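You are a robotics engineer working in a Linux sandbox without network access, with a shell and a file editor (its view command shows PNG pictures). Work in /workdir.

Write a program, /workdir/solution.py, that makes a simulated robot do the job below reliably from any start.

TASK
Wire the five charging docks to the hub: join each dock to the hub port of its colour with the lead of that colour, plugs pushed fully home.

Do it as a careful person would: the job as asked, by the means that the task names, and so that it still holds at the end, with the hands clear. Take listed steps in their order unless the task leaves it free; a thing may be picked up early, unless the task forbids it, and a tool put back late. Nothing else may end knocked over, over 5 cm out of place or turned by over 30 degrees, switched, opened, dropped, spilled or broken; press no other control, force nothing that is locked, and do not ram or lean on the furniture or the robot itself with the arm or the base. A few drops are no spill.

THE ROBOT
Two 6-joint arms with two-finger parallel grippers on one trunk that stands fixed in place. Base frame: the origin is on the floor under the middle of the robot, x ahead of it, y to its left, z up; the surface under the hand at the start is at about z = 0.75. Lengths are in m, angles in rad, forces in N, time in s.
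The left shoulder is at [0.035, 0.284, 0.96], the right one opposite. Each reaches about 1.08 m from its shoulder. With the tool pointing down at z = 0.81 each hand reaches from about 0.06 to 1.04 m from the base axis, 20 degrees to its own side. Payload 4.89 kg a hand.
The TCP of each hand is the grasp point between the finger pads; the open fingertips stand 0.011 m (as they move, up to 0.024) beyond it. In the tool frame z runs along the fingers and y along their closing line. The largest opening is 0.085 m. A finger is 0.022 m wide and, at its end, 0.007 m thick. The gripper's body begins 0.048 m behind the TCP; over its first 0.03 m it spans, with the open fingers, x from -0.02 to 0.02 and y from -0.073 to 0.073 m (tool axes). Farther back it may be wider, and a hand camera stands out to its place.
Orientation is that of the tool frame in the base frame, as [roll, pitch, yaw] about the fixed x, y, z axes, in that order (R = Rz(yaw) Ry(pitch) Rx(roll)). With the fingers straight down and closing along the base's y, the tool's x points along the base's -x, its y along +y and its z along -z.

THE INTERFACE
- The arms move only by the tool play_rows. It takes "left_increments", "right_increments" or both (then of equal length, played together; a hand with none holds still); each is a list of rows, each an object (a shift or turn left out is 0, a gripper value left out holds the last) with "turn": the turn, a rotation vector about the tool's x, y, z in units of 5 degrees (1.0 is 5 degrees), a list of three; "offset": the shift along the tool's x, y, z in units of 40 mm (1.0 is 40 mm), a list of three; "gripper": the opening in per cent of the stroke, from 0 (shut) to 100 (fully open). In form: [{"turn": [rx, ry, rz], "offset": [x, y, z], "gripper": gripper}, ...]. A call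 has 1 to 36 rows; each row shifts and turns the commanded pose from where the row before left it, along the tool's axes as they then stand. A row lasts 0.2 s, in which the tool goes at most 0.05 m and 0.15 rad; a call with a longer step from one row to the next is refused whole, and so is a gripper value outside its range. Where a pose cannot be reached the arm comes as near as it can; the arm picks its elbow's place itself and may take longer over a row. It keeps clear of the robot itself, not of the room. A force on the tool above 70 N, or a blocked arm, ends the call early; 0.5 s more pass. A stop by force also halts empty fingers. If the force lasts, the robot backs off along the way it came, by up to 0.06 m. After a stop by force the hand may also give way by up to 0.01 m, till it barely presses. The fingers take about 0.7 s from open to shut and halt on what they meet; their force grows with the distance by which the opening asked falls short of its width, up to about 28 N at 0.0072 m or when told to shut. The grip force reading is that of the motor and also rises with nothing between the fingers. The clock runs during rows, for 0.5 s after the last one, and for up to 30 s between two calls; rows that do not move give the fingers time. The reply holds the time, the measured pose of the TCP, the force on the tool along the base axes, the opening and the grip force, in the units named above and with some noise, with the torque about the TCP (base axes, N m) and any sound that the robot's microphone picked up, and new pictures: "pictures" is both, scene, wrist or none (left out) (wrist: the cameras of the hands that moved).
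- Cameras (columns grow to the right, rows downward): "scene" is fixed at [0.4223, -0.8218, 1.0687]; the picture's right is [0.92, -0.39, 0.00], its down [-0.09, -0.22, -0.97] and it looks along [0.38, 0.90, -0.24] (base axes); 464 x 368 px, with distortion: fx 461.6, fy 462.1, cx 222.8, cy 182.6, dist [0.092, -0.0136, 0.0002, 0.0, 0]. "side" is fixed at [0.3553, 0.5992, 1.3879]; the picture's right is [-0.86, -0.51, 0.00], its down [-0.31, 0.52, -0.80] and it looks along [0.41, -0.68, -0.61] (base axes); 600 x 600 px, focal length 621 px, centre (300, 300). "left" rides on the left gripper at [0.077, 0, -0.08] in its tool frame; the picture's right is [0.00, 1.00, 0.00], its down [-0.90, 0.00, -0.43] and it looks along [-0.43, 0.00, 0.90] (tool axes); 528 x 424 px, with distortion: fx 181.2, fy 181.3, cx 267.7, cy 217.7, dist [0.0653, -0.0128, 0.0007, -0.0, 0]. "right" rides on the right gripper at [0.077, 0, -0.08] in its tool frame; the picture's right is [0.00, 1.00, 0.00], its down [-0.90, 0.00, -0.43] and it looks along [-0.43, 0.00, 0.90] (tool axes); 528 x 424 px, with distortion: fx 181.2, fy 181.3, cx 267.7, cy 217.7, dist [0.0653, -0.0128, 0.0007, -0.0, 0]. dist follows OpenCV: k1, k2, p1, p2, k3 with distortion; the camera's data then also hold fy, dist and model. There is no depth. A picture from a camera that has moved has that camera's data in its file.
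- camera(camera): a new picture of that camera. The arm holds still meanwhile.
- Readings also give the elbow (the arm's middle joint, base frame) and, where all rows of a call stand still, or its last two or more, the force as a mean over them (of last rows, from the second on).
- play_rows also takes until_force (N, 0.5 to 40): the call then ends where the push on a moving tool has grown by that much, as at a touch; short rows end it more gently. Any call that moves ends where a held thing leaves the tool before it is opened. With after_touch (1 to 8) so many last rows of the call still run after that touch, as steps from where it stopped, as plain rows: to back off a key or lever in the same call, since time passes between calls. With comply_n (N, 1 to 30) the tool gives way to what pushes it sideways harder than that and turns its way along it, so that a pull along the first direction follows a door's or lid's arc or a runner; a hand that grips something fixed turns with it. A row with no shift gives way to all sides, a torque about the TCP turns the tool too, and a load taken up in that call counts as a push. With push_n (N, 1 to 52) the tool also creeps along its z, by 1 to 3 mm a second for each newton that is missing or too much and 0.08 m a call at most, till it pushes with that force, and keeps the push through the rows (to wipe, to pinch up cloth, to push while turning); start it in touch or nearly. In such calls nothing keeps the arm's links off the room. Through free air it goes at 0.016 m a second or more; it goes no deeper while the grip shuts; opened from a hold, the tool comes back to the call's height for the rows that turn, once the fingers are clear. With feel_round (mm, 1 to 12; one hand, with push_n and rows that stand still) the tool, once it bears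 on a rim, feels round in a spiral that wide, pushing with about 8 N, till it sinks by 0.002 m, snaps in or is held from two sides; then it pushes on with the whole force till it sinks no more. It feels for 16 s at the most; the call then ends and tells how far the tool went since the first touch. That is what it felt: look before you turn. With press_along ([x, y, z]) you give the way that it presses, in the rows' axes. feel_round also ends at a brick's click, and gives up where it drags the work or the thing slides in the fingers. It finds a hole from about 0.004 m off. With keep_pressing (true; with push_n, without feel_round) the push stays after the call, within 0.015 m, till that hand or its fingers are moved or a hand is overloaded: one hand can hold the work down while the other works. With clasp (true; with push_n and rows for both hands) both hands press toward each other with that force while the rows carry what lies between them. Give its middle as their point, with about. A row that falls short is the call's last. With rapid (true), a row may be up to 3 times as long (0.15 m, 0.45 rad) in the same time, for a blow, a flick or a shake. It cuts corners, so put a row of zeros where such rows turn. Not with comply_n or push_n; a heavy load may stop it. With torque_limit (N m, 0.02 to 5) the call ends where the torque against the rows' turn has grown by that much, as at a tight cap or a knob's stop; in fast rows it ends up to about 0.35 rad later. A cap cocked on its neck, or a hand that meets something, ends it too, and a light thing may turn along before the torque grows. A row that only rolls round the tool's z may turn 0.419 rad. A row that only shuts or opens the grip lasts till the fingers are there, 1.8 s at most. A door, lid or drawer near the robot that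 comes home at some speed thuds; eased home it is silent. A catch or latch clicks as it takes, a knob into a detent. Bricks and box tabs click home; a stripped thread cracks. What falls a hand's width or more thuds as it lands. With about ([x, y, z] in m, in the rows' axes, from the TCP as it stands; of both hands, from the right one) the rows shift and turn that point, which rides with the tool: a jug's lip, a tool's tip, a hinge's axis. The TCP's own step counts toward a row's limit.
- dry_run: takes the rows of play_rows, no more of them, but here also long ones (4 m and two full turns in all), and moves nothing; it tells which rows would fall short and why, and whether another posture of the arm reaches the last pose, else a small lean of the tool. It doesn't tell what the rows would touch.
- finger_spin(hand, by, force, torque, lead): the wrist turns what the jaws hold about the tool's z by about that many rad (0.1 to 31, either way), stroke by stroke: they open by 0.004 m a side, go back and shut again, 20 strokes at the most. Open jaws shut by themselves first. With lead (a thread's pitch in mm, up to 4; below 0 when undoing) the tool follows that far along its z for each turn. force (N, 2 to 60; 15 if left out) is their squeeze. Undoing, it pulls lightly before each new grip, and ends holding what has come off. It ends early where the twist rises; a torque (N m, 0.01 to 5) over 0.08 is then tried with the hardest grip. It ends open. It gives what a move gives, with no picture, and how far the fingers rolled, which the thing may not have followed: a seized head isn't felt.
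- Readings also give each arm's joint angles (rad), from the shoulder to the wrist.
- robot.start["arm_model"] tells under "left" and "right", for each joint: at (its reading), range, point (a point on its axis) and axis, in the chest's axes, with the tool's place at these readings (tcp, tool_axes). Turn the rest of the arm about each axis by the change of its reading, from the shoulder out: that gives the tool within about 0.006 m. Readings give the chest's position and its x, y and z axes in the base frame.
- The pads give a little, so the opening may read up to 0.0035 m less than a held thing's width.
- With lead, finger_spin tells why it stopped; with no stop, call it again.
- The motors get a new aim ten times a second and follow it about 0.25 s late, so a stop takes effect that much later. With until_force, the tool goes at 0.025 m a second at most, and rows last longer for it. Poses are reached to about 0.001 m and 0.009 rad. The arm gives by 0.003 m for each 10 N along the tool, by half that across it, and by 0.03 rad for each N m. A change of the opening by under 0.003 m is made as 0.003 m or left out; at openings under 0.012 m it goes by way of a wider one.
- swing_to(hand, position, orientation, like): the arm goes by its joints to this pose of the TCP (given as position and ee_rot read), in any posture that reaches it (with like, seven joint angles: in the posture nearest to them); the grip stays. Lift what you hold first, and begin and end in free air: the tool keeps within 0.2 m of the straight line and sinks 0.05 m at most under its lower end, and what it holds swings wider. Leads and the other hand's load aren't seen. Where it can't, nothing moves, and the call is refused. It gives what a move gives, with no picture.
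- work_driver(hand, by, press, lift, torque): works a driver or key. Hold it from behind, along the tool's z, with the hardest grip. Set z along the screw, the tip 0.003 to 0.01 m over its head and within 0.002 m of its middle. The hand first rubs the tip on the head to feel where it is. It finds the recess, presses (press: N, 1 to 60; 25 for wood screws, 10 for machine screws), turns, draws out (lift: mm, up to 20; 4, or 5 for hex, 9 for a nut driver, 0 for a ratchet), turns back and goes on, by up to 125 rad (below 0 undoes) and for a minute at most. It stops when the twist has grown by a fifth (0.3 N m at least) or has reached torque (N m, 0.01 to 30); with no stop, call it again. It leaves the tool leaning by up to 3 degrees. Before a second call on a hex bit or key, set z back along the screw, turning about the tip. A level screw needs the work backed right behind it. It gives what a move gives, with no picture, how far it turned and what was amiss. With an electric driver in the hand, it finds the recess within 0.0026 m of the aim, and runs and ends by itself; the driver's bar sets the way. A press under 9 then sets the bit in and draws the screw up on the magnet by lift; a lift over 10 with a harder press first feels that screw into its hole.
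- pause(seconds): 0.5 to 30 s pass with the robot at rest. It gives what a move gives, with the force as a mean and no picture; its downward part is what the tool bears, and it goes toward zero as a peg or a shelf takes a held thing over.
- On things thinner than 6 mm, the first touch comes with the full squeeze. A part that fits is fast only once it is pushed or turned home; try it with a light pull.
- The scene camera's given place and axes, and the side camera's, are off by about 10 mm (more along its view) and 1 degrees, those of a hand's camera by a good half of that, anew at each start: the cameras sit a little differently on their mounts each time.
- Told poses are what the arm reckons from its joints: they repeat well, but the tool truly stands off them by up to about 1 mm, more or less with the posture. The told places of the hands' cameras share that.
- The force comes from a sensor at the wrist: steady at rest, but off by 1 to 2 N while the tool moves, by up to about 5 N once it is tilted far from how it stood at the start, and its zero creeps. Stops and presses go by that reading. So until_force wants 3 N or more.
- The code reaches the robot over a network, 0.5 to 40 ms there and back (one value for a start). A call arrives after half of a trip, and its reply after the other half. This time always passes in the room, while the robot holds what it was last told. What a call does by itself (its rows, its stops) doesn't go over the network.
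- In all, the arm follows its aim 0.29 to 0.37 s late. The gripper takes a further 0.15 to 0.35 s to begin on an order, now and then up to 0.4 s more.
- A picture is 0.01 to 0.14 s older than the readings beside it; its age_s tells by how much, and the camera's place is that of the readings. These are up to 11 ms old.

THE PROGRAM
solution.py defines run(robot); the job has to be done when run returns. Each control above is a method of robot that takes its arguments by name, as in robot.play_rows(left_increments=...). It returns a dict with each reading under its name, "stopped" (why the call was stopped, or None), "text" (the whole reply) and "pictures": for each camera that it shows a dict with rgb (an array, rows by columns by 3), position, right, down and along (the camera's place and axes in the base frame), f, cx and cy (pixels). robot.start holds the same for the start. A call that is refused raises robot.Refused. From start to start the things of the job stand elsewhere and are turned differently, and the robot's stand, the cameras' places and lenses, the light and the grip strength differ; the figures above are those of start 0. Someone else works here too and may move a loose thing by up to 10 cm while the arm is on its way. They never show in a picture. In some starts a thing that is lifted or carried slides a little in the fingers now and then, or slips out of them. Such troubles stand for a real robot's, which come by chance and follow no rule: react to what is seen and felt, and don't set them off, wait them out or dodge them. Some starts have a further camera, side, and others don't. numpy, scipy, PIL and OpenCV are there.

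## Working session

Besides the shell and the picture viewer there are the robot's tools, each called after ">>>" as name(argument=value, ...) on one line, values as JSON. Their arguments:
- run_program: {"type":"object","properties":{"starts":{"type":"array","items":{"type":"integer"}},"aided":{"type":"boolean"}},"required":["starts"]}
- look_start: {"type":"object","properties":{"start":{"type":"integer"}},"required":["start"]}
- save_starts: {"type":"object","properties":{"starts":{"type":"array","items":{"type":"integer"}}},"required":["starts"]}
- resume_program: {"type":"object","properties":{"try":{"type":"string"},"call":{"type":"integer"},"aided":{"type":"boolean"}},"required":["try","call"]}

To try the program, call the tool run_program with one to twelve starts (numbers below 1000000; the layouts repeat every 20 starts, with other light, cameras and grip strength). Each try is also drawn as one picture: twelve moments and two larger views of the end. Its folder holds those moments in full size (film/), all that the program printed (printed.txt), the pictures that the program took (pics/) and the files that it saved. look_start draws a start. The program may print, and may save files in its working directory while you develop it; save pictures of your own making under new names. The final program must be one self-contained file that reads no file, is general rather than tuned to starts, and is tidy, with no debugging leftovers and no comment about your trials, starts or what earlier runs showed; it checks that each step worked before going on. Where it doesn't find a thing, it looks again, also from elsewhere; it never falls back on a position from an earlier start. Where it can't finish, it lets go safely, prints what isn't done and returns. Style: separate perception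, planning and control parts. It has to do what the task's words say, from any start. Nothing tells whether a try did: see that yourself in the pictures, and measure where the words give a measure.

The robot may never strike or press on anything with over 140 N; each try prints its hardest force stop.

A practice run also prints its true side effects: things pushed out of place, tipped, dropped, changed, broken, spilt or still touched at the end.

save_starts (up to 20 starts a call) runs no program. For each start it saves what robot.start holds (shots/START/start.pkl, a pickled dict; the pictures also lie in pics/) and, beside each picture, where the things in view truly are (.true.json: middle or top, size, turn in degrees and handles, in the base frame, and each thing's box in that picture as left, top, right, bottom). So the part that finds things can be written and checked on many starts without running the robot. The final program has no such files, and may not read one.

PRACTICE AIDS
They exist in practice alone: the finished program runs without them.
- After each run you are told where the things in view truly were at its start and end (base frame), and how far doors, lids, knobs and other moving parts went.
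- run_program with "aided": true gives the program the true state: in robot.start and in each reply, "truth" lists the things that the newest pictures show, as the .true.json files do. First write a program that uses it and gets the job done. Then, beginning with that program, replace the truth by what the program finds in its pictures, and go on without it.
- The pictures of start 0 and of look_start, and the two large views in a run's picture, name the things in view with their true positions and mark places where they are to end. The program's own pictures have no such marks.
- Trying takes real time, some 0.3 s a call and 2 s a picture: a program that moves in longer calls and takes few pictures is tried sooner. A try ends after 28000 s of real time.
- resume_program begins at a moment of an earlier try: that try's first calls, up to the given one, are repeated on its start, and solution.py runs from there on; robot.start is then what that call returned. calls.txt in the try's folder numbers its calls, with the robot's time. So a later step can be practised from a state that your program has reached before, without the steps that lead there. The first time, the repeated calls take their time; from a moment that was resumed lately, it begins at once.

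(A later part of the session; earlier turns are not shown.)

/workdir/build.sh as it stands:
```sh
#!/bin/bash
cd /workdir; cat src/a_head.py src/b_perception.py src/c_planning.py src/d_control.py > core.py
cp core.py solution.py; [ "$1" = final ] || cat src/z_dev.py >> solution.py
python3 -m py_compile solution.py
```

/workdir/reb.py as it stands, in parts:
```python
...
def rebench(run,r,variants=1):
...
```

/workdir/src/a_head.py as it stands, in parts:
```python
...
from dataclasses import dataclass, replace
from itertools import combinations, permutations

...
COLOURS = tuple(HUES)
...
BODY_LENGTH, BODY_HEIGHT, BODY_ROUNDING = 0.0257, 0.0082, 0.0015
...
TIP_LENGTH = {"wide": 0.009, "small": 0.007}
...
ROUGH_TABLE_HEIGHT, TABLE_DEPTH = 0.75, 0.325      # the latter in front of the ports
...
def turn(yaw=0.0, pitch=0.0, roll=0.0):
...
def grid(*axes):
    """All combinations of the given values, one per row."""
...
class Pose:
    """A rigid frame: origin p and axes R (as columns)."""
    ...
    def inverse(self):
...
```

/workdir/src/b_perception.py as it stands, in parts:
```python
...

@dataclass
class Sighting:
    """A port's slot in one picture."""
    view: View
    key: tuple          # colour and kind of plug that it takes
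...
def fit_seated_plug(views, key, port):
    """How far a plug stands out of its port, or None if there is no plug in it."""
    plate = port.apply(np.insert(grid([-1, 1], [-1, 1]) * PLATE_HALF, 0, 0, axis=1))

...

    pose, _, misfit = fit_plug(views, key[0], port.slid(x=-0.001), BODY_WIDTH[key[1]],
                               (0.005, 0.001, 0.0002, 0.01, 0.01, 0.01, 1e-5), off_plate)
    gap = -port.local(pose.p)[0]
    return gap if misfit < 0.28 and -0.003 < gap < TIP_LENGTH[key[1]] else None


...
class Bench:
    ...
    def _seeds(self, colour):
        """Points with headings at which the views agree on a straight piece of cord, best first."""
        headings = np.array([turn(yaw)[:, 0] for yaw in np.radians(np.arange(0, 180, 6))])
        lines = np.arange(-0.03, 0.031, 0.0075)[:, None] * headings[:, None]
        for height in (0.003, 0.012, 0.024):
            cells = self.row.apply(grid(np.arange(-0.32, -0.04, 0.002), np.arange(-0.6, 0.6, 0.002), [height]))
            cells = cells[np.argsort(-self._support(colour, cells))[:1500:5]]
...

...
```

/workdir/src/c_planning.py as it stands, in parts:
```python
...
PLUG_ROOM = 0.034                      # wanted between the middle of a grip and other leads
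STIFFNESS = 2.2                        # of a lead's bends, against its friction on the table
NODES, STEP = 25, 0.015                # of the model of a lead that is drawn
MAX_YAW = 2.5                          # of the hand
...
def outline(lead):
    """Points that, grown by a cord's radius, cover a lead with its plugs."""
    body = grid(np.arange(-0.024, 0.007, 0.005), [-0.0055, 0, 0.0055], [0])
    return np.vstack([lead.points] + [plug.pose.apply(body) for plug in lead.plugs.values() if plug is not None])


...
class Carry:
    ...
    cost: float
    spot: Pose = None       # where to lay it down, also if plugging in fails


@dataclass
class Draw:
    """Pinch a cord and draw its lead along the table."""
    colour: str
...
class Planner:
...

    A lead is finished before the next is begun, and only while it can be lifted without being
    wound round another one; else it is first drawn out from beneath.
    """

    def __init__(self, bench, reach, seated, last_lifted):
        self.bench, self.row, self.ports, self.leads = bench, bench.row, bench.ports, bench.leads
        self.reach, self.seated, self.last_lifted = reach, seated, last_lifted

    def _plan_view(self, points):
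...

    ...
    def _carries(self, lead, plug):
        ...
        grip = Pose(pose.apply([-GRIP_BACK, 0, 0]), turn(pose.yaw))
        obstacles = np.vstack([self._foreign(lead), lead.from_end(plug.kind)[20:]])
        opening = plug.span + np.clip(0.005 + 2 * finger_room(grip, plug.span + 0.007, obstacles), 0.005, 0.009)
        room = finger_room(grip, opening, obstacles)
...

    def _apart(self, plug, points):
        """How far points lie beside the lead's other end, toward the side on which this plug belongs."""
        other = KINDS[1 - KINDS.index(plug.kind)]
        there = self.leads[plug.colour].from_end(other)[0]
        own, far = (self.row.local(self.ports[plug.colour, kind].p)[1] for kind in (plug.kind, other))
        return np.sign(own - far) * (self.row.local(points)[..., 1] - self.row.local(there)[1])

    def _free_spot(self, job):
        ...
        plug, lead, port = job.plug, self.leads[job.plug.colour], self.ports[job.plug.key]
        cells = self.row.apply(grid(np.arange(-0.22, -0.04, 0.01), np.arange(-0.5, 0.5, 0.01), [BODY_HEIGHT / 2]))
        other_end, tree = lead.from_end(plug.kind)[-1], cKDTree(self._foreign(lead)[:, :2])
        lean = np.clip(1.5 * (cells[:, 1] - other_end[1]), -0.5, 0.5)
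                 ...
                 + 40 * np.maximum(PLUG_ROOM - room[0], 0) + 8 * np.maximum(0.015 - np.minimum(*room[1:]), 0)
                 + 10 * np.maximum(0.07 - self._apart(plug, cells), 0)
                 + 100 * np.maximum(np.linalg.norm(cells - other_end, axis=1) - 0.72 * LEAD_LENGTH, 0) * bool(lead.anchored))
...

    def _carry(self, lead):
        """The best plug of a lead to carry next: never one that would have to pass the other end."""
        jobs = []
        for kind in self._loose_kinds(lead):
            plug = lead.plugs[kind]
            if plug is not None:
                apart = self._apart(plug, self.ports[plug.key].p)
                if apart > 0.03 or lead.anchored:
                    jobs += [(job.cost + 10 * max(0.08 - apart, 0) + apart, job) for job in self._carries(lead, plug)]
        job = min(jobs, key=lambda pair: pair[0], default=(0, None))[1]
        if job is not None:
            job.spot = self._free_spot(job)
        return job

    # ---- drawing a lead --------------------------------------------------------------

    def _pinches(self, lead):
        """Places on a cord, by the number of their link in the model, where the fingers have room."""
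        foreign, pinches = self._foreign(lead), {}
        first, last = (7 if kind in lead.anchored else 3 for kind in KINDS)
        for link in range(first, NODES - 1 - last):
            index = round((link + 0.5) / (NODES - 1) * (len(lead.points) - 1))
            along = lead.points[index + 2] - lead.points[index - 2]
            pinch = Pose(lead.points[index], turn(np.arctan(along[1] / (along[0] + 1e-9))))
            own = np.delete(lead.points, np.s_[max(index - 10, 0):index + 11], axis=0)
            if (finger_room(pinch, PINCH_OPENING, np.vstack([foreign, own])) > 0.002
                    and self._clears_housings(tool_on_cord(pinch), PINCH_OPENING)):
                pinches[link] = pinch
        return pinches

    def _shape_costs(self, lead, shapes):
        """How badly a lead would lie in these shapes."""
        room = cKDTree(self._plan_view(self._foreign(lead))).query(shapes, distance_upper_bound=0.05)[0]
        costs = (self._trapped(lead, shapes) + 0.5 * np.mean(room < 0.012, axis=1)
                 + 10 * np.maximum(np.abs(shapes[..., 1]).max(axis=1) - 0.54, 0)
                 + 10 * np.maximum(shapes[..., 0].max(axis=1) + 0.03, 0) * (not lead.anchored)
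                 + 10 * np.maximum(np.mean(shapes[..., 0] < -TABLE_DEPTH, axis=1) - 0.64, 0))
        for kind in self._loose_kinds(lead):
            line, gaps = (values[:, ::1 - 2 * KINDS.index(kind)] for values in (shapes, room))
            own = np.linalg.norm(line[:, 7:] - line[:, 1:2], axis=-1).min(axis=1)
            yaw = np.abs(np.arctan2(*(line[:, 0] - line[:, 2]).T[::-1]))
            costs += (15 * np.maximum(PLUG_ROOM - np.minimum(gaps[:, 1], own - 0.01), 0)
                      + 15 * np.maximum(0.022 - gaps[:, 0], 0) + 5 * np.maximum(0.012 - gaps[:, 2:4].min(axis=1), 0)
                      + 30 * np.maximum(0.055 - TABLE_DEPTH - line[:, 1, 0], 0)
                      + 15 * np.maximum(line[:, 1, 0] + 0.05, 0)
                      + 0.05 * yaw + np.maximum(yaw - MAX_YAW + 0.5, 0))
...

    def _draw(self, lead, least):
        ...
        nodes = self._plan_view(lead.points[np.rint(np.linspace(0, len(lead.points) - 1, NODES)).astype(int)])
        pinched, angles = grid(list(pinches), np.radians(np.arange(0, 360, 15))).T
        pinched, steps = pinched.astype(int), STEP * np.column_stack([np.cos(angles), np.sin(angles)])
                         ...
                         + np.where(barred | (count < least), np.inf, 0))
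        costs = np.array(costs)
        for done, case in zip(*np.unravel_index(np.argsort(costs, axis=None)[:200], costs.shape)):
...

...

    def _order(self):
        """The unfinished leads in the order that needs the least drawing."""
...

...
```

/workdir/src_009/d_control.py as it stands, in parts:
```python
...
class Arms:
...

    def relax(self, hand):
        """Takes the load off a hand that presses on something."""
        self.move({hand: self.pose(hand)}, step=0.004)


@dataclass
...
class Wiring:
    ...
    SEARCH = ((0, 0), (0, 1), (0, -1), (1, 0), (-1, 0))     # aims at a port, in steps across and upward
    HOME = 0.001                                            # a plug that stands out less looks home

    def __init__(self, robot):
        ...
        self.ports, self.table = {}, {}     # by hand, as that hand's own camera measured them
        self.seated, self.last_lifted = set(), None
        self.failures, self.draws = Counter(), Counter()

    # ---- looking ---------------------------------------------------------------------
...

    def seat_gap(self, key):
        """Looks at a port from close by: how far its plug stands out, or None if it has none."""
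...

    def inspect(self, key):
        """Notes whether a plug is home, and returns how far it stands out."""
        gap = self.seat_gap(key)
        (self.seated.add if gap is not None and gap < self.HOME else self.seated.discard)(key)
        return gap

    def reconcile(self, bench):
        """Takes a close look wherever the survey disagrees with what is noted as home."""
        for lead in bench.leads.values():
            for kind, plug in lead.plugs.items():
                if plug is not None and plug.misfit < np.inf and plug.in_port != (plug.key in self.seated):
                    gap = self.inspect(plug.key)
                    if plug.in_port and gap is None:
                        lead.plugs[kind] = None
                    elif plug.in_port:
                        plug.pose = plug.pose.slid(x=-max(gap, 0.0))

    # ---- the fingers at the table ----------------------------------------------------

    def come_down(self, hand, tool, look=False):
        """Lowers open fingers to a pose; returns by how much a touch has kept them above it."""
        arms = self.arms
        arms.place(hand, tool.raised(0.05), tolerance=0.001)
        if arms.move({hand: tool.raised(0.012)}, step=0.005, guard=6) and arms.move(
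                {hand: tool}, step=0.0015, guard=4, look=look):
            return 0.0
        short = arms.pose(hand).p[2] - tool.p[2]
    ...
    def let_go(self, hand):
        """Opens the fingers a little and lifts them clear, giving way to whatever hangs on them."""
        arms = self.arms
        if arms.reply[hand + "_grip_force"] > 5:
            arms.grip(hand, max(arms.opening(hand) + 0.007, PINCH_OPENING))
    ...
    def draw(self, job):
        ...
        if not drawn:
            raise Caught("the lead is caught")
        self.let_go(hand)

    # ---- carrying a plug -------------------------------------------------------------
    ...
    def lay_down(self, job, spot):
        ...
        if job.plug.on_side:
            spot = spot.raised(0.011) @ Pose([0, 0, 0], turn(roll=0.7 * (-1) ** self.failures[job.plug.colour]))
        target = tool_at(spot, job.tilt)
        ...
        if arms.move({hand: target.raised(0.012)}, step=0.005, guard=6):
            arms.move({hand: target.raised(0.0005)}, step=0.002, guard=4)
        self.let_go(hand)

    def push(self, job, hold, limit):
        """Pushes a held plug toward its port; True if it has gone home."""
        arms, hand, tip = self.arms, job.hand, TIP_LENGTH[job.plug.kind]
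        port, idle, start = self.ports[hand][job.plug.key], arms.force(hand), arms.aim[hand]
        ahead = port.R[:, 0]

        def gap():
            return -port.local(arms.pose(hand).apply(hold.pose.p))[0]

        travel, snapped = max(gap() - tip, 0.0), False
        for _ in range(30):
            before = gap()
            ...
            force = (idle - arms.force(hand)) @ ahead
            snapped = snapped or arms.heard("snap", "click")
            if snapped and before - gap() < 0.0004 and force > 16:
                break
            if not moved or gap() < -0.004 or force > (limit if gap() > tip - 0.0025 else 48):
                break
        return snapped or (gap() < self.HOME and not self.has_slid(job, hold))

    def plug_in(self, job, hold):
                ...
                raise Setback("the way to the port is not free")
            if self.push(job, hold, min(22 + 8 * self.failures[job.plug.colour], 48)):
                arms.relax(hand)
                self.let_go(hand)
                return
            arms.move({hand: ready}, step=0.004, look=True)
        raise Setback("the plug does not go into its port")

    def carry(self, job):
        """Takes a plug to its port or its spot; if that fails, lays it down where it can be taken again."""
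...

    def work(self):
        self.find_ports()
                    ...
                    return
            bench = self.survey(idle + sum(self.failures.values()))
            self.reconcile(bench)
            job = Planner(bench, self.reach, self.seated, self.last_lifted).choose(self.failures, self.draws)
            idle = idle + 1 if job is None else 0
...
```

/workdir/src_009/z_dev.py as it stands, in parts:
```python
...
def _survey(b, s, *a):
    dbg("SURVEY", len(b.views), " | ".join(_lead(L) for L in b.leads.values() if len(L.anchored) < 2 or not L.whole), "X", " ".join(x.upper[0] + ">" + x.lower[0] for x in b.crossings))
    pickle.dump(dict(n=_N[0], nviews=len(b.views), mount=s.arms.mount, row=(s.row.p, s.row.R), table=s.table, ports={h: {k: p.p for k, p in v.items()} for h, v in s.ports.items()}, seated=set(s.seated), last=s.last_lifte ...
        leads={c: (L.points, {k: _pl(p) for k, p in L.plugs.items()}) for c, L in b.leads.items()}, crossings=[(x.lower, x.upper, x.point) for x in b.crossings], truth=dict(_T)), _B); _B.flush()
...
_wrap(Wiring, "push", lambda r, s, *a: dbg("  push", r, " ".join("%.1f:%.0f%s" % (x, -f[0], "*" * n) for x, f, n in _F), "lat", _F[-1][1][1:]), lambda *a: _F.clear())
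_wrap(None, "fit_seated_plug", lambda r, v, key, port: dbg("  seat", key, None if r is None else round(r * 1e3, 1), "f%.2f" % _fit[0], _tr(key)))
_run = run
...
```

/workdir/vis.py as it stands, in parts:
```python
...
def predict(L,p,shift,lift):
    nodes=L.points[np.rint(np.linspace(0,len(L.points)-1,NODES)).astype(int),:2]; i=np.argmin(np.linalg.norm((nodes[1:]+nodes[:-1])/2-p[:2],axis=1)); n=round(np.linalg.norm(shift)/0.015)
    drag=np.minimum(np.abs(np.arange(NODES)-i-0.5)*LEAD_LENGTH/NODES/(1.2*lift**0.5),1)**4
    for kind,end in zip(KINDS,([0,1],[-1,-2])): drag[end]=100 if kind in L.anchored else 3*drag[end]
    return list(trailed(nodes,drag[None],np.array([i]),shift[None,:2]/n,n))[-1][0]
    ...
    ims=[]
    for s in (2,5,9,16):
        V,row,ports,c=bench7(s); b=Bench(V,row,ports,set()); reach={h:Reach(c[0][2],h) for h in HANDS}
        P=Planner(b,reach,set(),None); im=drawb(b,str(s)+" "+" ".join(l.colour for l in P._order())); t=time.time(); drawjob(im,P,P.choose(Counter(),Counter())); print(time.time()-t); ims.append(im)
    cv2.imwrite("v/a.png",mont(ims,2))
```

View /workdir/v/a.png

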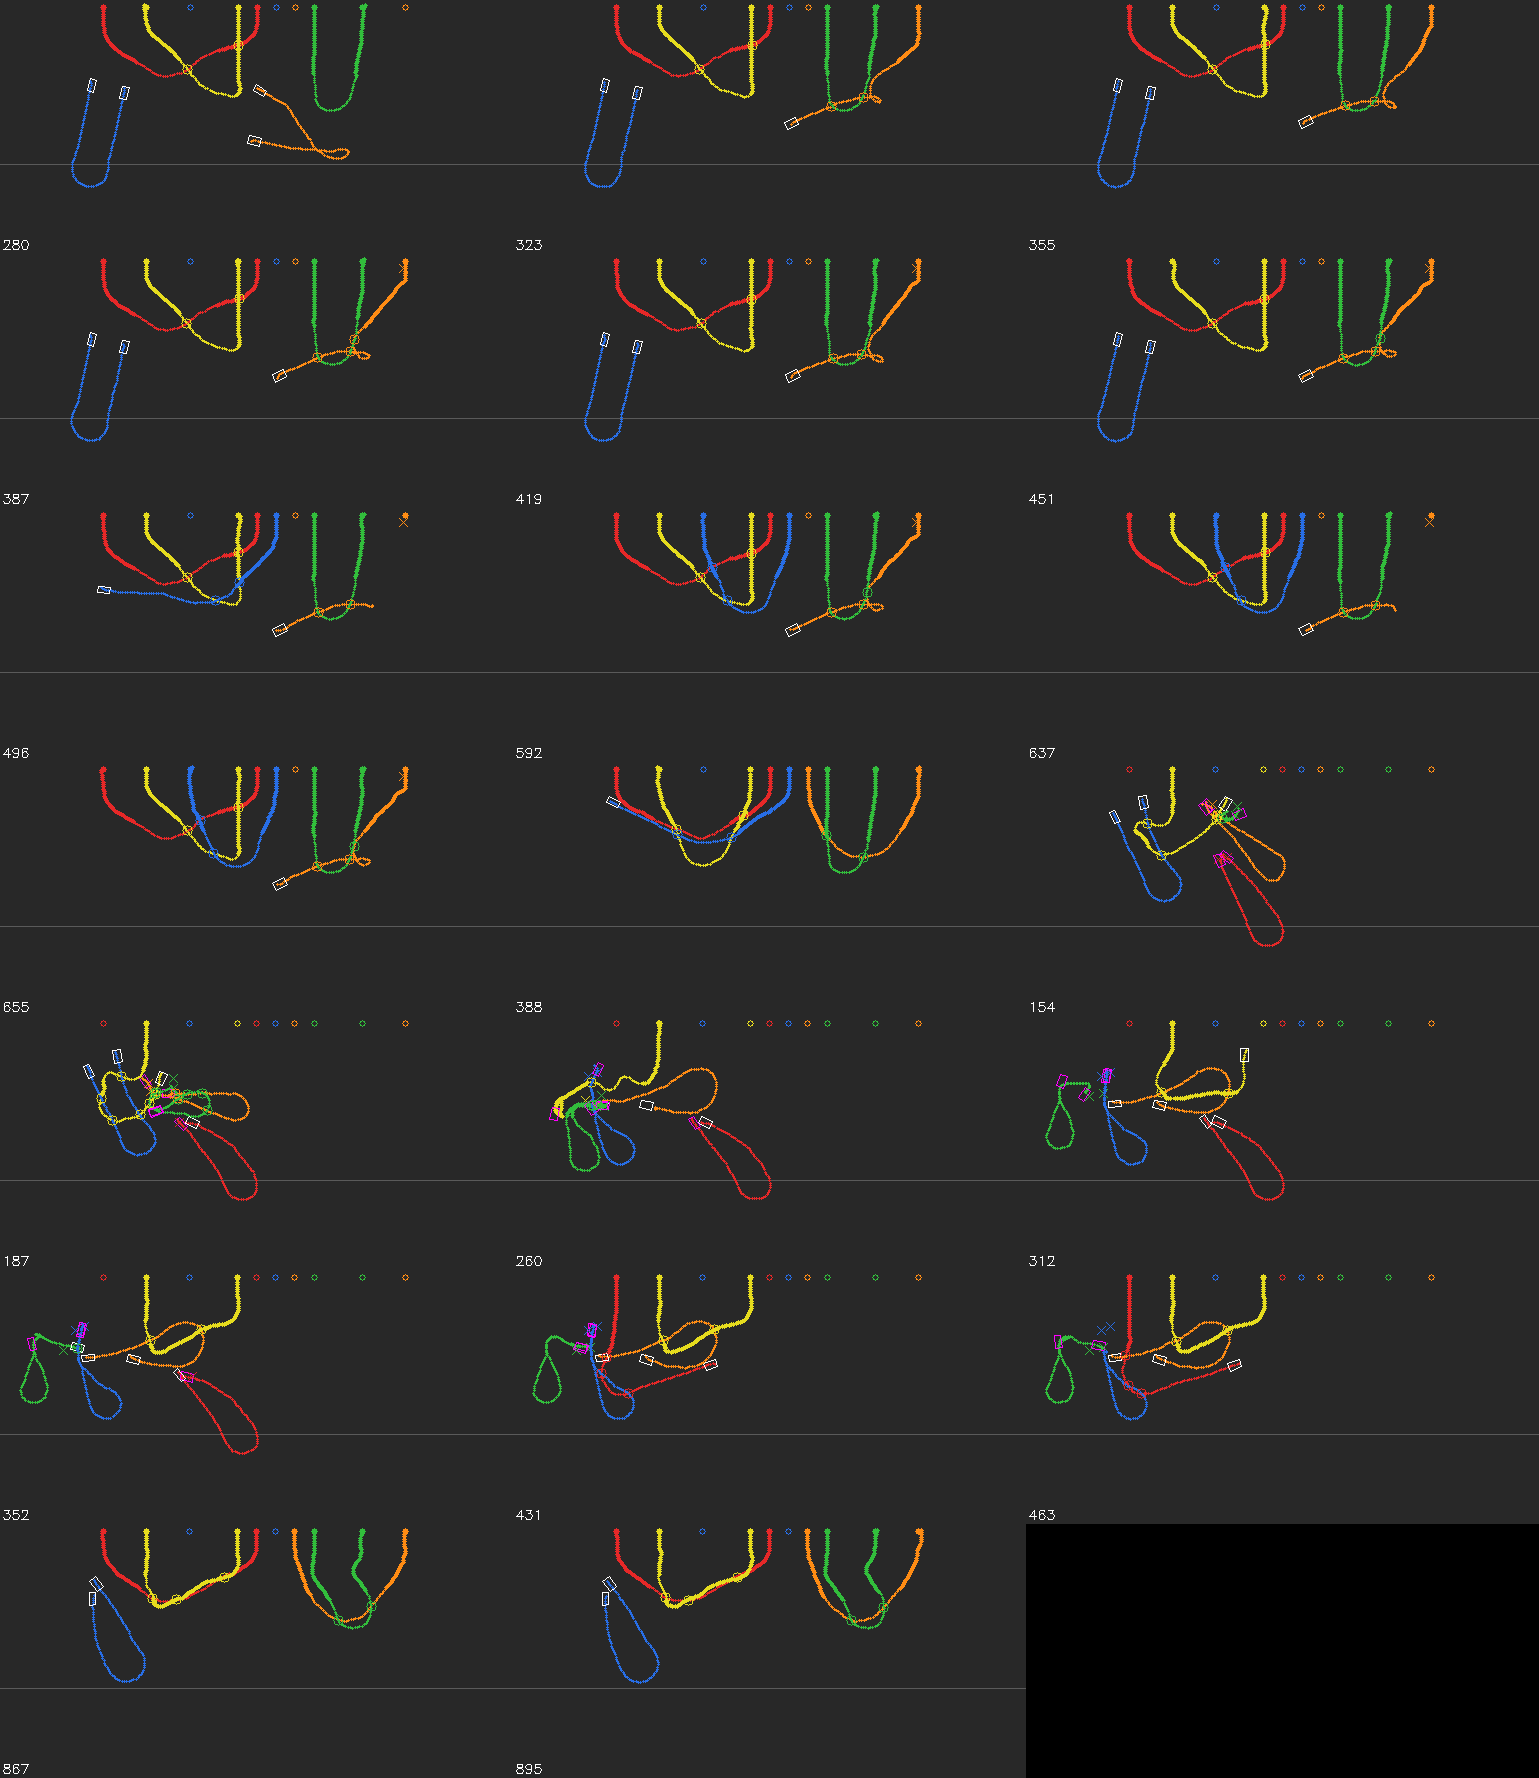

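```bash
cd /workdir && python3 - <<'EOF'
p="src/b_perception.py"; s=open(p).read()
def rep(a,b):
    global s
    assert s.count(a)==1,(s.count(a),a); s=s.replace(a,b)
rep('''        headings = np.array([turn(yaw)[:, 0] for yaw in np.radians(np.arange(0, 180, 6))])
        lines = np.arange(-0.03, 0.031, 0.0075)[:, None] * headings[:, None]
        for height in (0.003, 0.012, 0.024):
''','''        for height, slopes in ((0.003, [0]), (0.012, [-10, 0, 10]), (0.024, [-10, 0, 10])):
            headings = np.array([turn(*angles)[:, 0] for angles in np.radians(grid(np.arange(0, 180, 6), slopes))])
            lines = np.arange(-0.03, 0.031, 0.0075)[:, None] * headings[:, None]
''')
rep('''    """How far a plug stands out of its port, or None if there is no plug in it."""''','''    """The pose of the plug that sticks in a port, or None if there is none."""''')
rep('''                               (0.005, 0.001, 0.0002, 0.01, 0.01, 0.01, 1e-5), off_plate)
    gap = -port.local(pose.p)[0]
    return gap if misfit < 0.28 and -0.003 < gap < TIP_LENGTH[key[1]] else None
''','''                               (0.005, 0.004, 0.0002, 0.01, 0.01, 0.2, 1e-5), off_plate)
    ahead, beside, _ = port.local(pose.p)
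    return pose if misfit < 0.28 and -TIP_LENGTH[key[1]] < ahead < 0.003 and abs(beside) < 0.004 else None
''')
open(p,"w").write(s)

p="src/c_planning.py"; s=open(p).read()
rep("STIFFNESS = 2.2  ","STIFFNESS = 3.2  ")
rep('''    return np.vstack([lead.points] + [plug.pose.apply(body) for plug in lead.plugs.values() if plug is not None])
''','''    plugs = [plug.pose.apply(body) for plug in lead.plugs.values() if plug is not None]
    return np.vstack([lead.points, *plugs, *(() if lead.whole else lead.pieces)])


def crossing_counts(start, ends, line):
    """How often the straight ways from one point to several others cross a line, seen from above."""
    start, ends, line = (points[..., :2] @ [1, 1j] for points in (start, ends, line))
    local = (line - start) / (ends - start)[:, None]
    return np.sum((local.imag[:, 1:] * local.imag[:, :-1] < 0) & (np.abs(local.real[:, 1:] - 0.5) < 0.5), axis=1)
''')
rep('''    body = grid(np.arange(-0.024, 0.007, 0.005), [-0.0055, 0, 0.0055], [0])
''','''    body = grid(np.arange(-0.024, 0.007, 0.005), [-0.0055, 0, 0.0055], [0])
''')
rep('''@dataclass
class Carry:
    """Take a plug by its body, and plug it in or lay it down again."""
''','''class Outcome(Enum):
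    """What came of a job that brought no plug home."""
    DRAWN = auto()
    LAID = auto()       # a plug was moved to another spot
    MISSED = auto()     # a plug could not be gripped
    FAILED = auto()     # a gripped plug did not get home


@dataclass
class Carry:
    """Take a plug by its body, and plug it in or lay it down again."""
''')
rep('''    spot: Pose = None       # where to lay it down, also if plugging in fails
''','''    spot: Pose = None       # where to lay it down, also if plugging in fails

    @property
    def colour(self):
        return self.plug.colour
''')
rep('''    A lead is finished before the next is begun, and only while it can be lifted without being
    wound round another one; else it is first drawn out from beneath.
''','''    Leads that are hooked into each other are unhooked first.  A lead is finished before the next
    is begun, and only while it can be lifted without being wound round another one; else it is
    first drawn out from beneath.
''')
rep('''    def __init__(self, bench, reach, seated, last_lifted):
        self.bench, self.row, self.ports, self.leads = bench, bench.row, bench.ports, bench.leads
        self.reach, self.seated, self.last_lifted = reach, seated, last_lifted
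''','''    MAX_TRIES = 12      # jobs on one lead that bring no plug home

    def __init__(self, bench, reach, seated, outcomes, last_lifted):
        self.bench, self.row, self.ports, self.leads = bench, bench.row, bench.ports, bench.leads
        self.reach, self.seated, self.outcomes, self.last_lifted = reach, seated, outcomes, last_lifted
''')
rep('''        obstacles = np.vstack([self._foreign(lead), lead.from_end(plug.kind)[20:]])
''','''        rest = replace(lead, points=lead.from_end(plug.kind)[20:], plugs={**lead.plugs, plug.kind: None}, pieces=())
        obstacles = np.vstack([self._foreign(lead), outline(rest)])
''')
rep('''    def _apart(self, plug, points):
        """How far points lie beside the lead's other end, toward the side on which this plug belongs."""
        other = KINDS[1 - KINDS.index(plug.kind)]
        there = self.leads[plug.colour].from_end(other)[0]
        own, far = (self.row.local(self.ports[plug.colour, kind].p)[1] for kind in (plug.kind, other))
        return np.sign(own - far) * (self.row.local(points)[..., 1] - self.row.local(there)[1])
''','''    def _apart(self, lead, kind, points=None):
        """How far points (or its port) lie beside a plug's other end, toward the side where it belongs."""
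        port, far_port = (self.ports[lead.colour, k].p for k in (kind, *set(KINDS) - {kind}))
        points = port if points is None else points
        return (points - lead.from_end(kind)[-1]) @ self.row.R[:, 1] * np.sign((port - far_port) @ self.row.R[:, 1])

    def _leading_kinds(self, lead):
        """The loose plugs that can go to their ports without passing the other end, which would make a loop."""
        loose = self._loose_kinds(lead)
        return [kind for kind in loose if self._apart(lead, kind) > 0.03 or lead.anchored or len(loose) == 1]

    def _cells(self):
        """Places on the table for the front of a plug."""
        return self.row.apply(grid(np.arange(-0.22, -0.04, 0.005), np.arange(-0.5, 0.5, 0.005), [BODY_HEIGHT / 2]))
''')
rep('''        cells = self.row.apply(grid(np.arange(-0.22, -0.04, 0.01), np.arange(-0.5, 0.5, 0.01), [BODY_HEIGHT / 2]))
''','''        cells = self._cells()
''')
rep("0.07 - self._apart(plug, cells)","0.07 - self._apart(lead, plug.kind, cells)")
a=s.index("    def _carry(self, lead):"); b=s.index("    # ---- drawing a lead")
s=s[:a]+'''    def _carry(self, lead):
        """The best plug of a lead to carry next, or None."""
        jobs = []
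        for kind in self._leading_kinds(lead):
            if lead.plugs[kind] is not None:
                apart = self._apart(lead, kind)
                jobs += [(job.cost + 10 * max(0.08 - apart, 0) + apart, job)
                         for job in self._carries(lead, lead.plugs[kind])]
        job = min(jobs, key=lambda pair: pair[0], default=(0, None))[1]
        return job and replace(job, spot=self._free_spot(job))

    # ---- unhooking two leads ---------------------------------------------------------

    def _meetings(self, lead, kind, other):
        """Where a lead, followed from one plug, crosses another: the point's number, and whether it is on top."""
        line = lead.from_end(kind)
        return sorted((np.argmin(np.linalg.norm(line - crossing.point, axis=1)), crossing.upper == lead.colour)
                      for crossing in self.bench.crossings
                      if {crossing.lower, crossing.upper} == {lead.colour, other.colour})

    def _unhookings(self, lead, kind, other):
        """Where a lead runs first over and then under another: ways to lift its plug back across."""
        meetings = self._meetings(lead, kind, other)
        on_top = [top for _, top in meetings]
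        if len(set(on_top)) < 2 or on_top != sorted(on_top, reverse=True) or lead.plugs[kind] is None:
            return
        line, pivot = lead.from_end(kind), meetings[on_top.index(False)][0]
        cells = self._cells()
        chords = np.linalg.norm((cells - line[pivot])[:, :2], axis=1)
        headings = (cells - line[pivot])[:, :2] / chords[:, None]
        tree = cKDTree(np.vstack([self._foreign(lead), line[pivot:]])[:, :2])
        room = np.minimum(tree.query(cells[:, :2] - GRIP_BACK * headings)[0], tree.query(cells[:, :2])[0] + 0.003)
        moved = np.linalg.norm(cells - line[0], axis=1)
        costs = moved + 10 * np.maximum(PLUG_ROOM - room, 0) + np.abs(chords - pivot * SPACING)
        usable = ((crossing_counts(line[min(pivot + 6, len(line) - 1)], cells, other.points) == 1) & (room > 0.021)
                  & (np.abs(moved - 0.085) < 0.06) & (np.abs(chords / (pivot * SPACING) - 0.88) < 0.14))
        for job in self._carries(lead, lead.plugs[kind]):
            for cell in np.flatnonzero(usable):
                spot = Pose(cells[cell], turn(np.arctan2(*headings[cell, ::-1])))
                tool = tool_at(spot, job.tilt)
                if self.reach[job.hand].covers(tool.raised(CARRY_HEIGHT)) and self._clears_housings(tool, job.opening):
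                    yield replace(job, to_port=False, spot=spot, cost=costs[cell] + job.tilt)

    def _unhook(self):
        """The easiest move that leaves one of two hooked leads wholly on top, or None."""
        loose = [lead for lead in self.leads.values() if lead.whole and not lead.anchored]
        return min((job for lead, other in permutations(loose, 2) if len(self.outcomes[lead.colour]) < 3
                    for kind in KINDS for job in self._unhookings(lead, kind, other)),
                   key=lambda job: job.cost, default=None)

'''+s[b:]
rep('''        first, last = (7 if kind in lead.anchored else 3 for kind in KINDS)
        for link in range(first, NODES - 1 - last):
            index = round((link + 0.5) / (NODES - 1) * (len(lead.points) - 1))
''','''        for link in range(NODES - 1):
            index = round((link + 0.5) / (NODES - 1) * (len(lead.points) - 1))
            if min(index, len(lead.points) - 1 - index) * SPACING < 0.06 or any(
                    np.linalg.norm(lead.points[index] - port) < 0.125 for port in self._anchors(lead).values()):
                continue
''')
rep('''    def _pinches(self, lead):''','''    def _anchors(self, lead):
        """The ports that hold an end of a lead, by kind."""
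        return {kind: self.ports[lead.colour, kind].p for kind in KINDS
                if kind in lead.anchored or (lead.colour, kind) in self.seated}

    def _pinches(self, lead):''')
rep('''            costs += (15 * np.maximum(PLUG_ROOM - np.minimum(gaps[:, 1], own - 0.01), 0)
                      + 15 * np.maximum(0.022 - gaps[:, 0], 0) + 5 * np.maximum(0.012 - gaps[:, 2:4].min(axis=1), 0)
                      + 30 * np.maximum(0.055 - TABLE_DEPTH - line[:, 1, 0], 0)
''','''            crowding = (np.maximum(PLUG_ROOM - np.minimum(gaps[:, 1], own - 0.01), 0)
                        + np.maximum(0.022 - gaps[:, 0], 0) + 0.3 * np.maximum(0.012 - gaps[:, 2:4].min(axis=1), 0))
            costs += ((25 if kind in self._leading_kinds(lead) else 6) * crowding
                      + 30 * np.maximum(0.055 - TABLE_DEPTH - line[:, 1, 0], 0)
''')
a=s.index("        pinched, angles = grid(list(pinches)"); b=s.index("        costs = np.array(costs)")
s=s[:a]+'''        pinched, angles, frictions = grid(list(pinches), np.radians(np.arange(0, 360, 15)), FRICTIONS).T
        pinched, steps = pinched.astype(int), STEP * np.column_stack([np.cos(angles), np.sin(angles)])
        from_pinch = np.abs(np.arange(NODES) - pinched[:, None] - 0.5) * len(lead.points) * SPACING / NODES
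        drag = frictions[:, None] * np.minimum(from_pinch / (0.065 + 1.6 * lift), 1) ** 4
        for kind, end in zip(KINDS, ([0, 1], [-1, -2])):
            drag[:, end] = 100 if kind in lead.anchored else 6 * drag[:, end]
        over = cKDTree(self._plan_view(np.vstack([FAR_AWAY] + [upper.points for upper in uppers])))
        others = cKDTree(self._plan_view(self._foreign(lead)))
        start = self._plan_view([pinches[link].p for link in pinched])
        costs, barred = [], np.zeros(len(pinched), bool)
        for count, shapes in enumerate(trailed(nodes, drag, pinched, steps, 17), 1):
            pinch = start + count * steps
            barred |= (over.query(pinch)[0] < 0.018) | (pinch[:, 0] > -0.05)
            for kind, port in self._anchors(lead).items():
                before, after = (np.linalg.norm(at - self._plan_view(port), axis=1) for at in (start, pinch))
                barred |= after > np.maximum(0.85 * from_pinch[:, -KINDS.index(kind)] * (kind in lead.anchored), before)
            cost = self._shape_costs(lead, shapes) + STEP * count + 0.2 * (others.query(pinch)[0] < 0.022)
            cost = np.where(barred | (count < least), np.inf, cost)
            costs.append(cost.reshape(-1, len(FRICTIONS)).mean(axis=1))
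        pinched, steps = pinched[::len(FRICTIONS)], steps[::len(FRICTIONS)]
'''+s[b:]
rep('''NODES, STEP = 25, 0.015 ''','''FRICTIONS = (0.55, 1.0, 1.8)           # a draw should work with any of these factors on that friction
NODES, STEP = 25, 0.015 ''')
a=s.index("    def _order(self):")
s=s[:a]+'''    def _tugging(self, crossing):
        """What it costs to wire the lower lead of a crossing first: most, if much cord must slide through."""
        lead, slides = self.leads[crossing.lower], [0.0]
        for kind in self._loose_kinds(lead):
            slack = np.argmin(np.linalg.norm(lead.from_end(kind) - crossing.point, axis=1)) * SPACING
            slides.append(np.linalg.norm(self.ports[lead.colour, kind].p - crossing.point) - slack)
        return 0.8 + 5 * max(slides)

    def _order(self):
        """The unfinished leads in the order that needs the least drawing."""
        open_leads = [colour for colour, lead in self.leads.items() if self._loose_kinds(lead)]
        done = [colour for colour in COLOURS if all((colour, kind) in self.seated for kind in KINDS)]
        burial = {(a, b): self._burial(self.leads[a], b) for a in open_leads for b in COLOURS}
        tugging = Counter()
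        for crossing in self.bench.crossings:
            tugging[crossing.lower, crossing.upper] += self._tugging(crossing)

        def cost(order):
            return sum(max((burial[colour, other] for other in (*done, *order[:rank])), default=0.0)
                       + sum(tugging[colour, other] for other in order[rank:])
                       + rank * (10 * bool(self._anchors(self.leads[colour])) + 0.3 * (colour == self.last_lifted))
                       - rank * (not self.leads[colour].whole)
                       for rank, colour in enumerate(order))

        return [self.leads[colour] for colour in min(permutations(open_leads), key=cost)]

    def _advance(self, lead):
        """The next job on one lead, or None."""
        outcomes, carry = self.outcomes[lead.colour], self._carry(lead)
        drawn = outcomes.count(Outcome.DRAWN)
        trapped = self._trapped(lead, self._plan_view(lead.points)[None])[0] and drawn < 4
        if carry is not None and (carry.plug.in_port or not (trapped or outcomes[-2:] == [Outcome.MISSED] * 2)):
            return carry
        return self._draw(lead, 2 + drawn) or carry

    def choose(self):
        """The next job, or None."""
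        jobs = (self._advance(lead) for lead in self._order() if len(self.outcomes[lead.colour]) < self.MAX_TRIES)
        return self._unhook() or next(filter(None, jobs), None)

'''
open(p,"w").write(s)

p="src/a_head.py"; s=open(p).read()
rep("from itertools import","from enum import Enum, auto\nfrom itertools import")
open(p,"w").write(s)

p="src/d_control.py"; s=open(p).read()
rep('''    HOME = 0.001                                            # a plug that stands out less looks home
''','''    HOME, HOME_IF_SNAPPED = 0.001, 0.0025                   # a plug that stands out less looks home
''')
rep('''        self.seated, self.last_lifted = set(), None
        self.failures, self.draws = Counter(), Counter()
''','''        self.seated, self.snapped, self.last_lifted = set(), set(), None
        self.outcomes = {colour: [] for colour in COLOURS}      # since that lead's last plug went home
''')
a=s.index("    def seat_gap(self, key):"); b=s.index("    # ---- the fingers at the table")
s=s[:a]+'''    def inspect(self, key):
        """Looks at a port from close by and notes whether its plug is home; returns the plug's pose or None."""
        hand = "left" if self.ports["left"][key].p[1] > 0 else "right"
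        port = self.ports[hand][key]
        self.free_the_way(hand)
        self.seated.discard(key)
        for sideways in (0.0, 0.015, -0.015):
            pose = fit_seated_plug(self.look_from({hand: tool_in_row(port, -0.035, sideways, 0.062, tilt=0.3)}), key, port)
            if pose is not None:
                seat = port.inverse() @ pose
                if -seat.p[0] < (self.HOME_IF_SNAPPED if key in self.snapped else self.HOME) and abs(seat.yaw) < 0.14:
                    self.seated.add(key)
                return pose
        self.snapped.discard(key)
        return None

    def reconcile(self, bench):
        """Takes a close look wherever the survey disagrees with what is noted as home."""
        for lead in bench.leads.values():
            for kind, plug in lead.plugs.items():
                if plug is not None and plug.misfit < np.inf and plug.in_port != (plug.key in self.seated):
                    pose = self.inspect(plug.key)
                    if plug.in_port:
                        lead.plugs[kind] = pose and replace(plug, pose=pose)

'''+s[b:]
rep("(-1) ** self.failures[job.plug.colour]","(-1) ** len(self.outcomes[job.colour])")
rep('''    def push(self, job, hold, limit):
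        """Pushes a held plug toward its port; True if it has gone home."""
''','''    def push(self, job, hold):
        """Pushes a held plug toward its port, at its mouth harder after each failure; True if it has gone home."""
''')
rep('''        ahead = port.R[:, 0]

''','''        ahead, limit = port.R[:, 0], min(22 + 8 * self.outcomes[job.colour].count(Outcome.FAILED), 48)

''')
rep('''        travel, snapped = max(gap() - tip, 0.0), False
''','''        travel = max(gap() - tip, 0.0)
''')
rep('''            snapped = snapped or arms.heard("snap", "click")
            if snapped and before - gap() < 0.0004 and force > 16:
''','''            if arms.heard("snap", "click"):
                self.snapped.add(job.plug.key)
            if job.plug.key in self.snapped and before - gap() < 0.0004 and force > 16:
''')
rep("        return snapped or (gap()","        return job.plug.key in self.snapped or (gap()")
rep('''            if self.push(job, hold, min(22 + 8 * self.failures[job.plug.colour], 48)):
                arms.relax(hand)
                self.let_go(hand)
                return
''','''            if self.push(job, hold):
                return
''')
a=s.index("    def carry(self, job):"); b=s.index("    def work(self):")
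s=s[:a]+'''    def press_home(self, job, hold):
        """Sets a held plug that already sticks in its port straight, and pushes it in."""
        port = self.ports[job.hand][job.plug.key]
        straight = port.slid(x=min(port.local(job.plug.pose.p)[0], 0.0))
        self.arms.move({job.hand: straight @ hold.pose.inverse()}, step=0.002)
        self.push(job, hold)

    def carry(self, job, hold):
        """Takes a held plug to its port or its spot; if that fails, lays it down where it can be taken again."""
        self.last_lifted = job.colour
        self.snapped.discard(job.plug.key)
        try:
            self.rise(job)
            if job.to_port:
                self.plug_in(job, hold)
            else:
                self.lay_down(job, job.spot)
        except Setback as setback:
            if self.arms.opening(job.hand) > job.plug.span - 0.003:
                self.rise(job)
                self.lay_down(job, job.plug.pose if isinstance(setback, Caught) else job.spot)
            raise

    # ---- the whole job ---------------------------------------------------------------

    def do(self, job):
        """Carries out a job, leaves the hand clear and notes what came of it."""
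        self.free_the_way(job.hand)
        outcome = Outcome.DRAWN if isinstance(job, Draw) else Outcome.MISSED
        try:
            if isinstance(job, Draw):
                self.draw(job)
            else:
                hold, outcome = self.pick(job), Outcome.FAILED
                (self.press_home if job.plug.in_port else self.carry)(job, hold)
                outcome = Outcome.FAILED if job.to_port else Outcome.LAID
        except Setback as setback:
            print(f"{job.colour} lead: {setback}")
            arrived = False
        else:
            arrived = outcome is Outcome.FAILED
        self.let_go(job.hand)
        self.outcomes[job.colour].append(outcome)
        if arrived:
            self.inspect(job.plug.key)
            if job.plug.key in self.seated:
                self.outcomes[job.colour].clear()

'''+s[b:]
rep('''            raise Caught("the lead is caught")
        self.let_go(hand)
''','''            raise Caught("the lead is caught")
''')
rep('''            arms.move({hand: target.raised(0.0005)}, step=0.002, guard=4)
        self.let_go(hand)
''','''            arms.move({hand: target.raised(0.0005)}, step=0.002, guard=4)
''')
rep('''        """Opens the fingers a little and lifts them clear, giving way to whatever hangs on them."""
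        arms = self.arms
''','''        """Takes the load off, opens the fingers a little and lifts them, giving way to what hangs on them."""
        arms = self.arms
        arms.move({hand: arms.pose(hand)}, step=0.004)
''')
rep('''
    def relax(self, hand):
        """Takes the load off a hand that presses on something."""
        self.move({hand: self.pose(hand)}, step=0.004)
''','')
rep("self.survey(idle + sum(self.failures.values()))","self.survey(idle + sum(map(len, self.outcomes.values())))")
rep("Planner(bench, self.reach, self.seated, self.last_lifted).choose(self.failures, self.draws)","Planner(bench, self.reach, self.seated, self.outcomes, self.last_lifted).choose()")
open(p,"w").write(s)

p="src/z_dev.py"; s=open(p).read()
rep("failures=dict(s.failures), draws=dict(s.draws),","snapped=set(s.snapped), outcomes={c: [o.name for o in v] for c, v in s.outcomes.items()},")
rep('None if r is None else round(r * 1e3, 1), "f%.2f"','None if r is None else round(-port.local(r.p)[0] * 1e3, 1), r and round(np.degrees(r.yaw), 1), "f%.2f"')
open(p,"w").write(s)
p="vis.py"; s=open(p).read()
rep("(1.2*lift**0.5)","(0.065+1.6*lift)"); rep("else 3*drag","else 6*drag")
rep("P=Planner(b,reach,set(),None)","P=Planner(b,reach,set(),{c:[] for c in COLOURS},None)"); rep("P.choose(Counter(),Counter())","P.choose()")
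rep("for s in (2,5,9,16):\n        V,row,ports,c=bench7(s); b=Bench(V,row,ports,set());","for s in (0,1,2,4,5,9,11,14,16):\n        V,row,ports,c=bench7(s or 1); b=Bench(V,row,ports,set())\n        if s==0:\n            import reb; b=reb.rebench('009_start0',reb.records('009_start0')[0])\n       ")
open(p,"w").write(s)
EOF
./build.sh; python3 vis.py
```

```text
0.07377982139587402
0.014544486999511719
0.914137601852417
0.017512083053588867
0.5203897953033447
0.09277987480163574
0.017566442489624023
0.014034032821655273
0.014305353164672852
```

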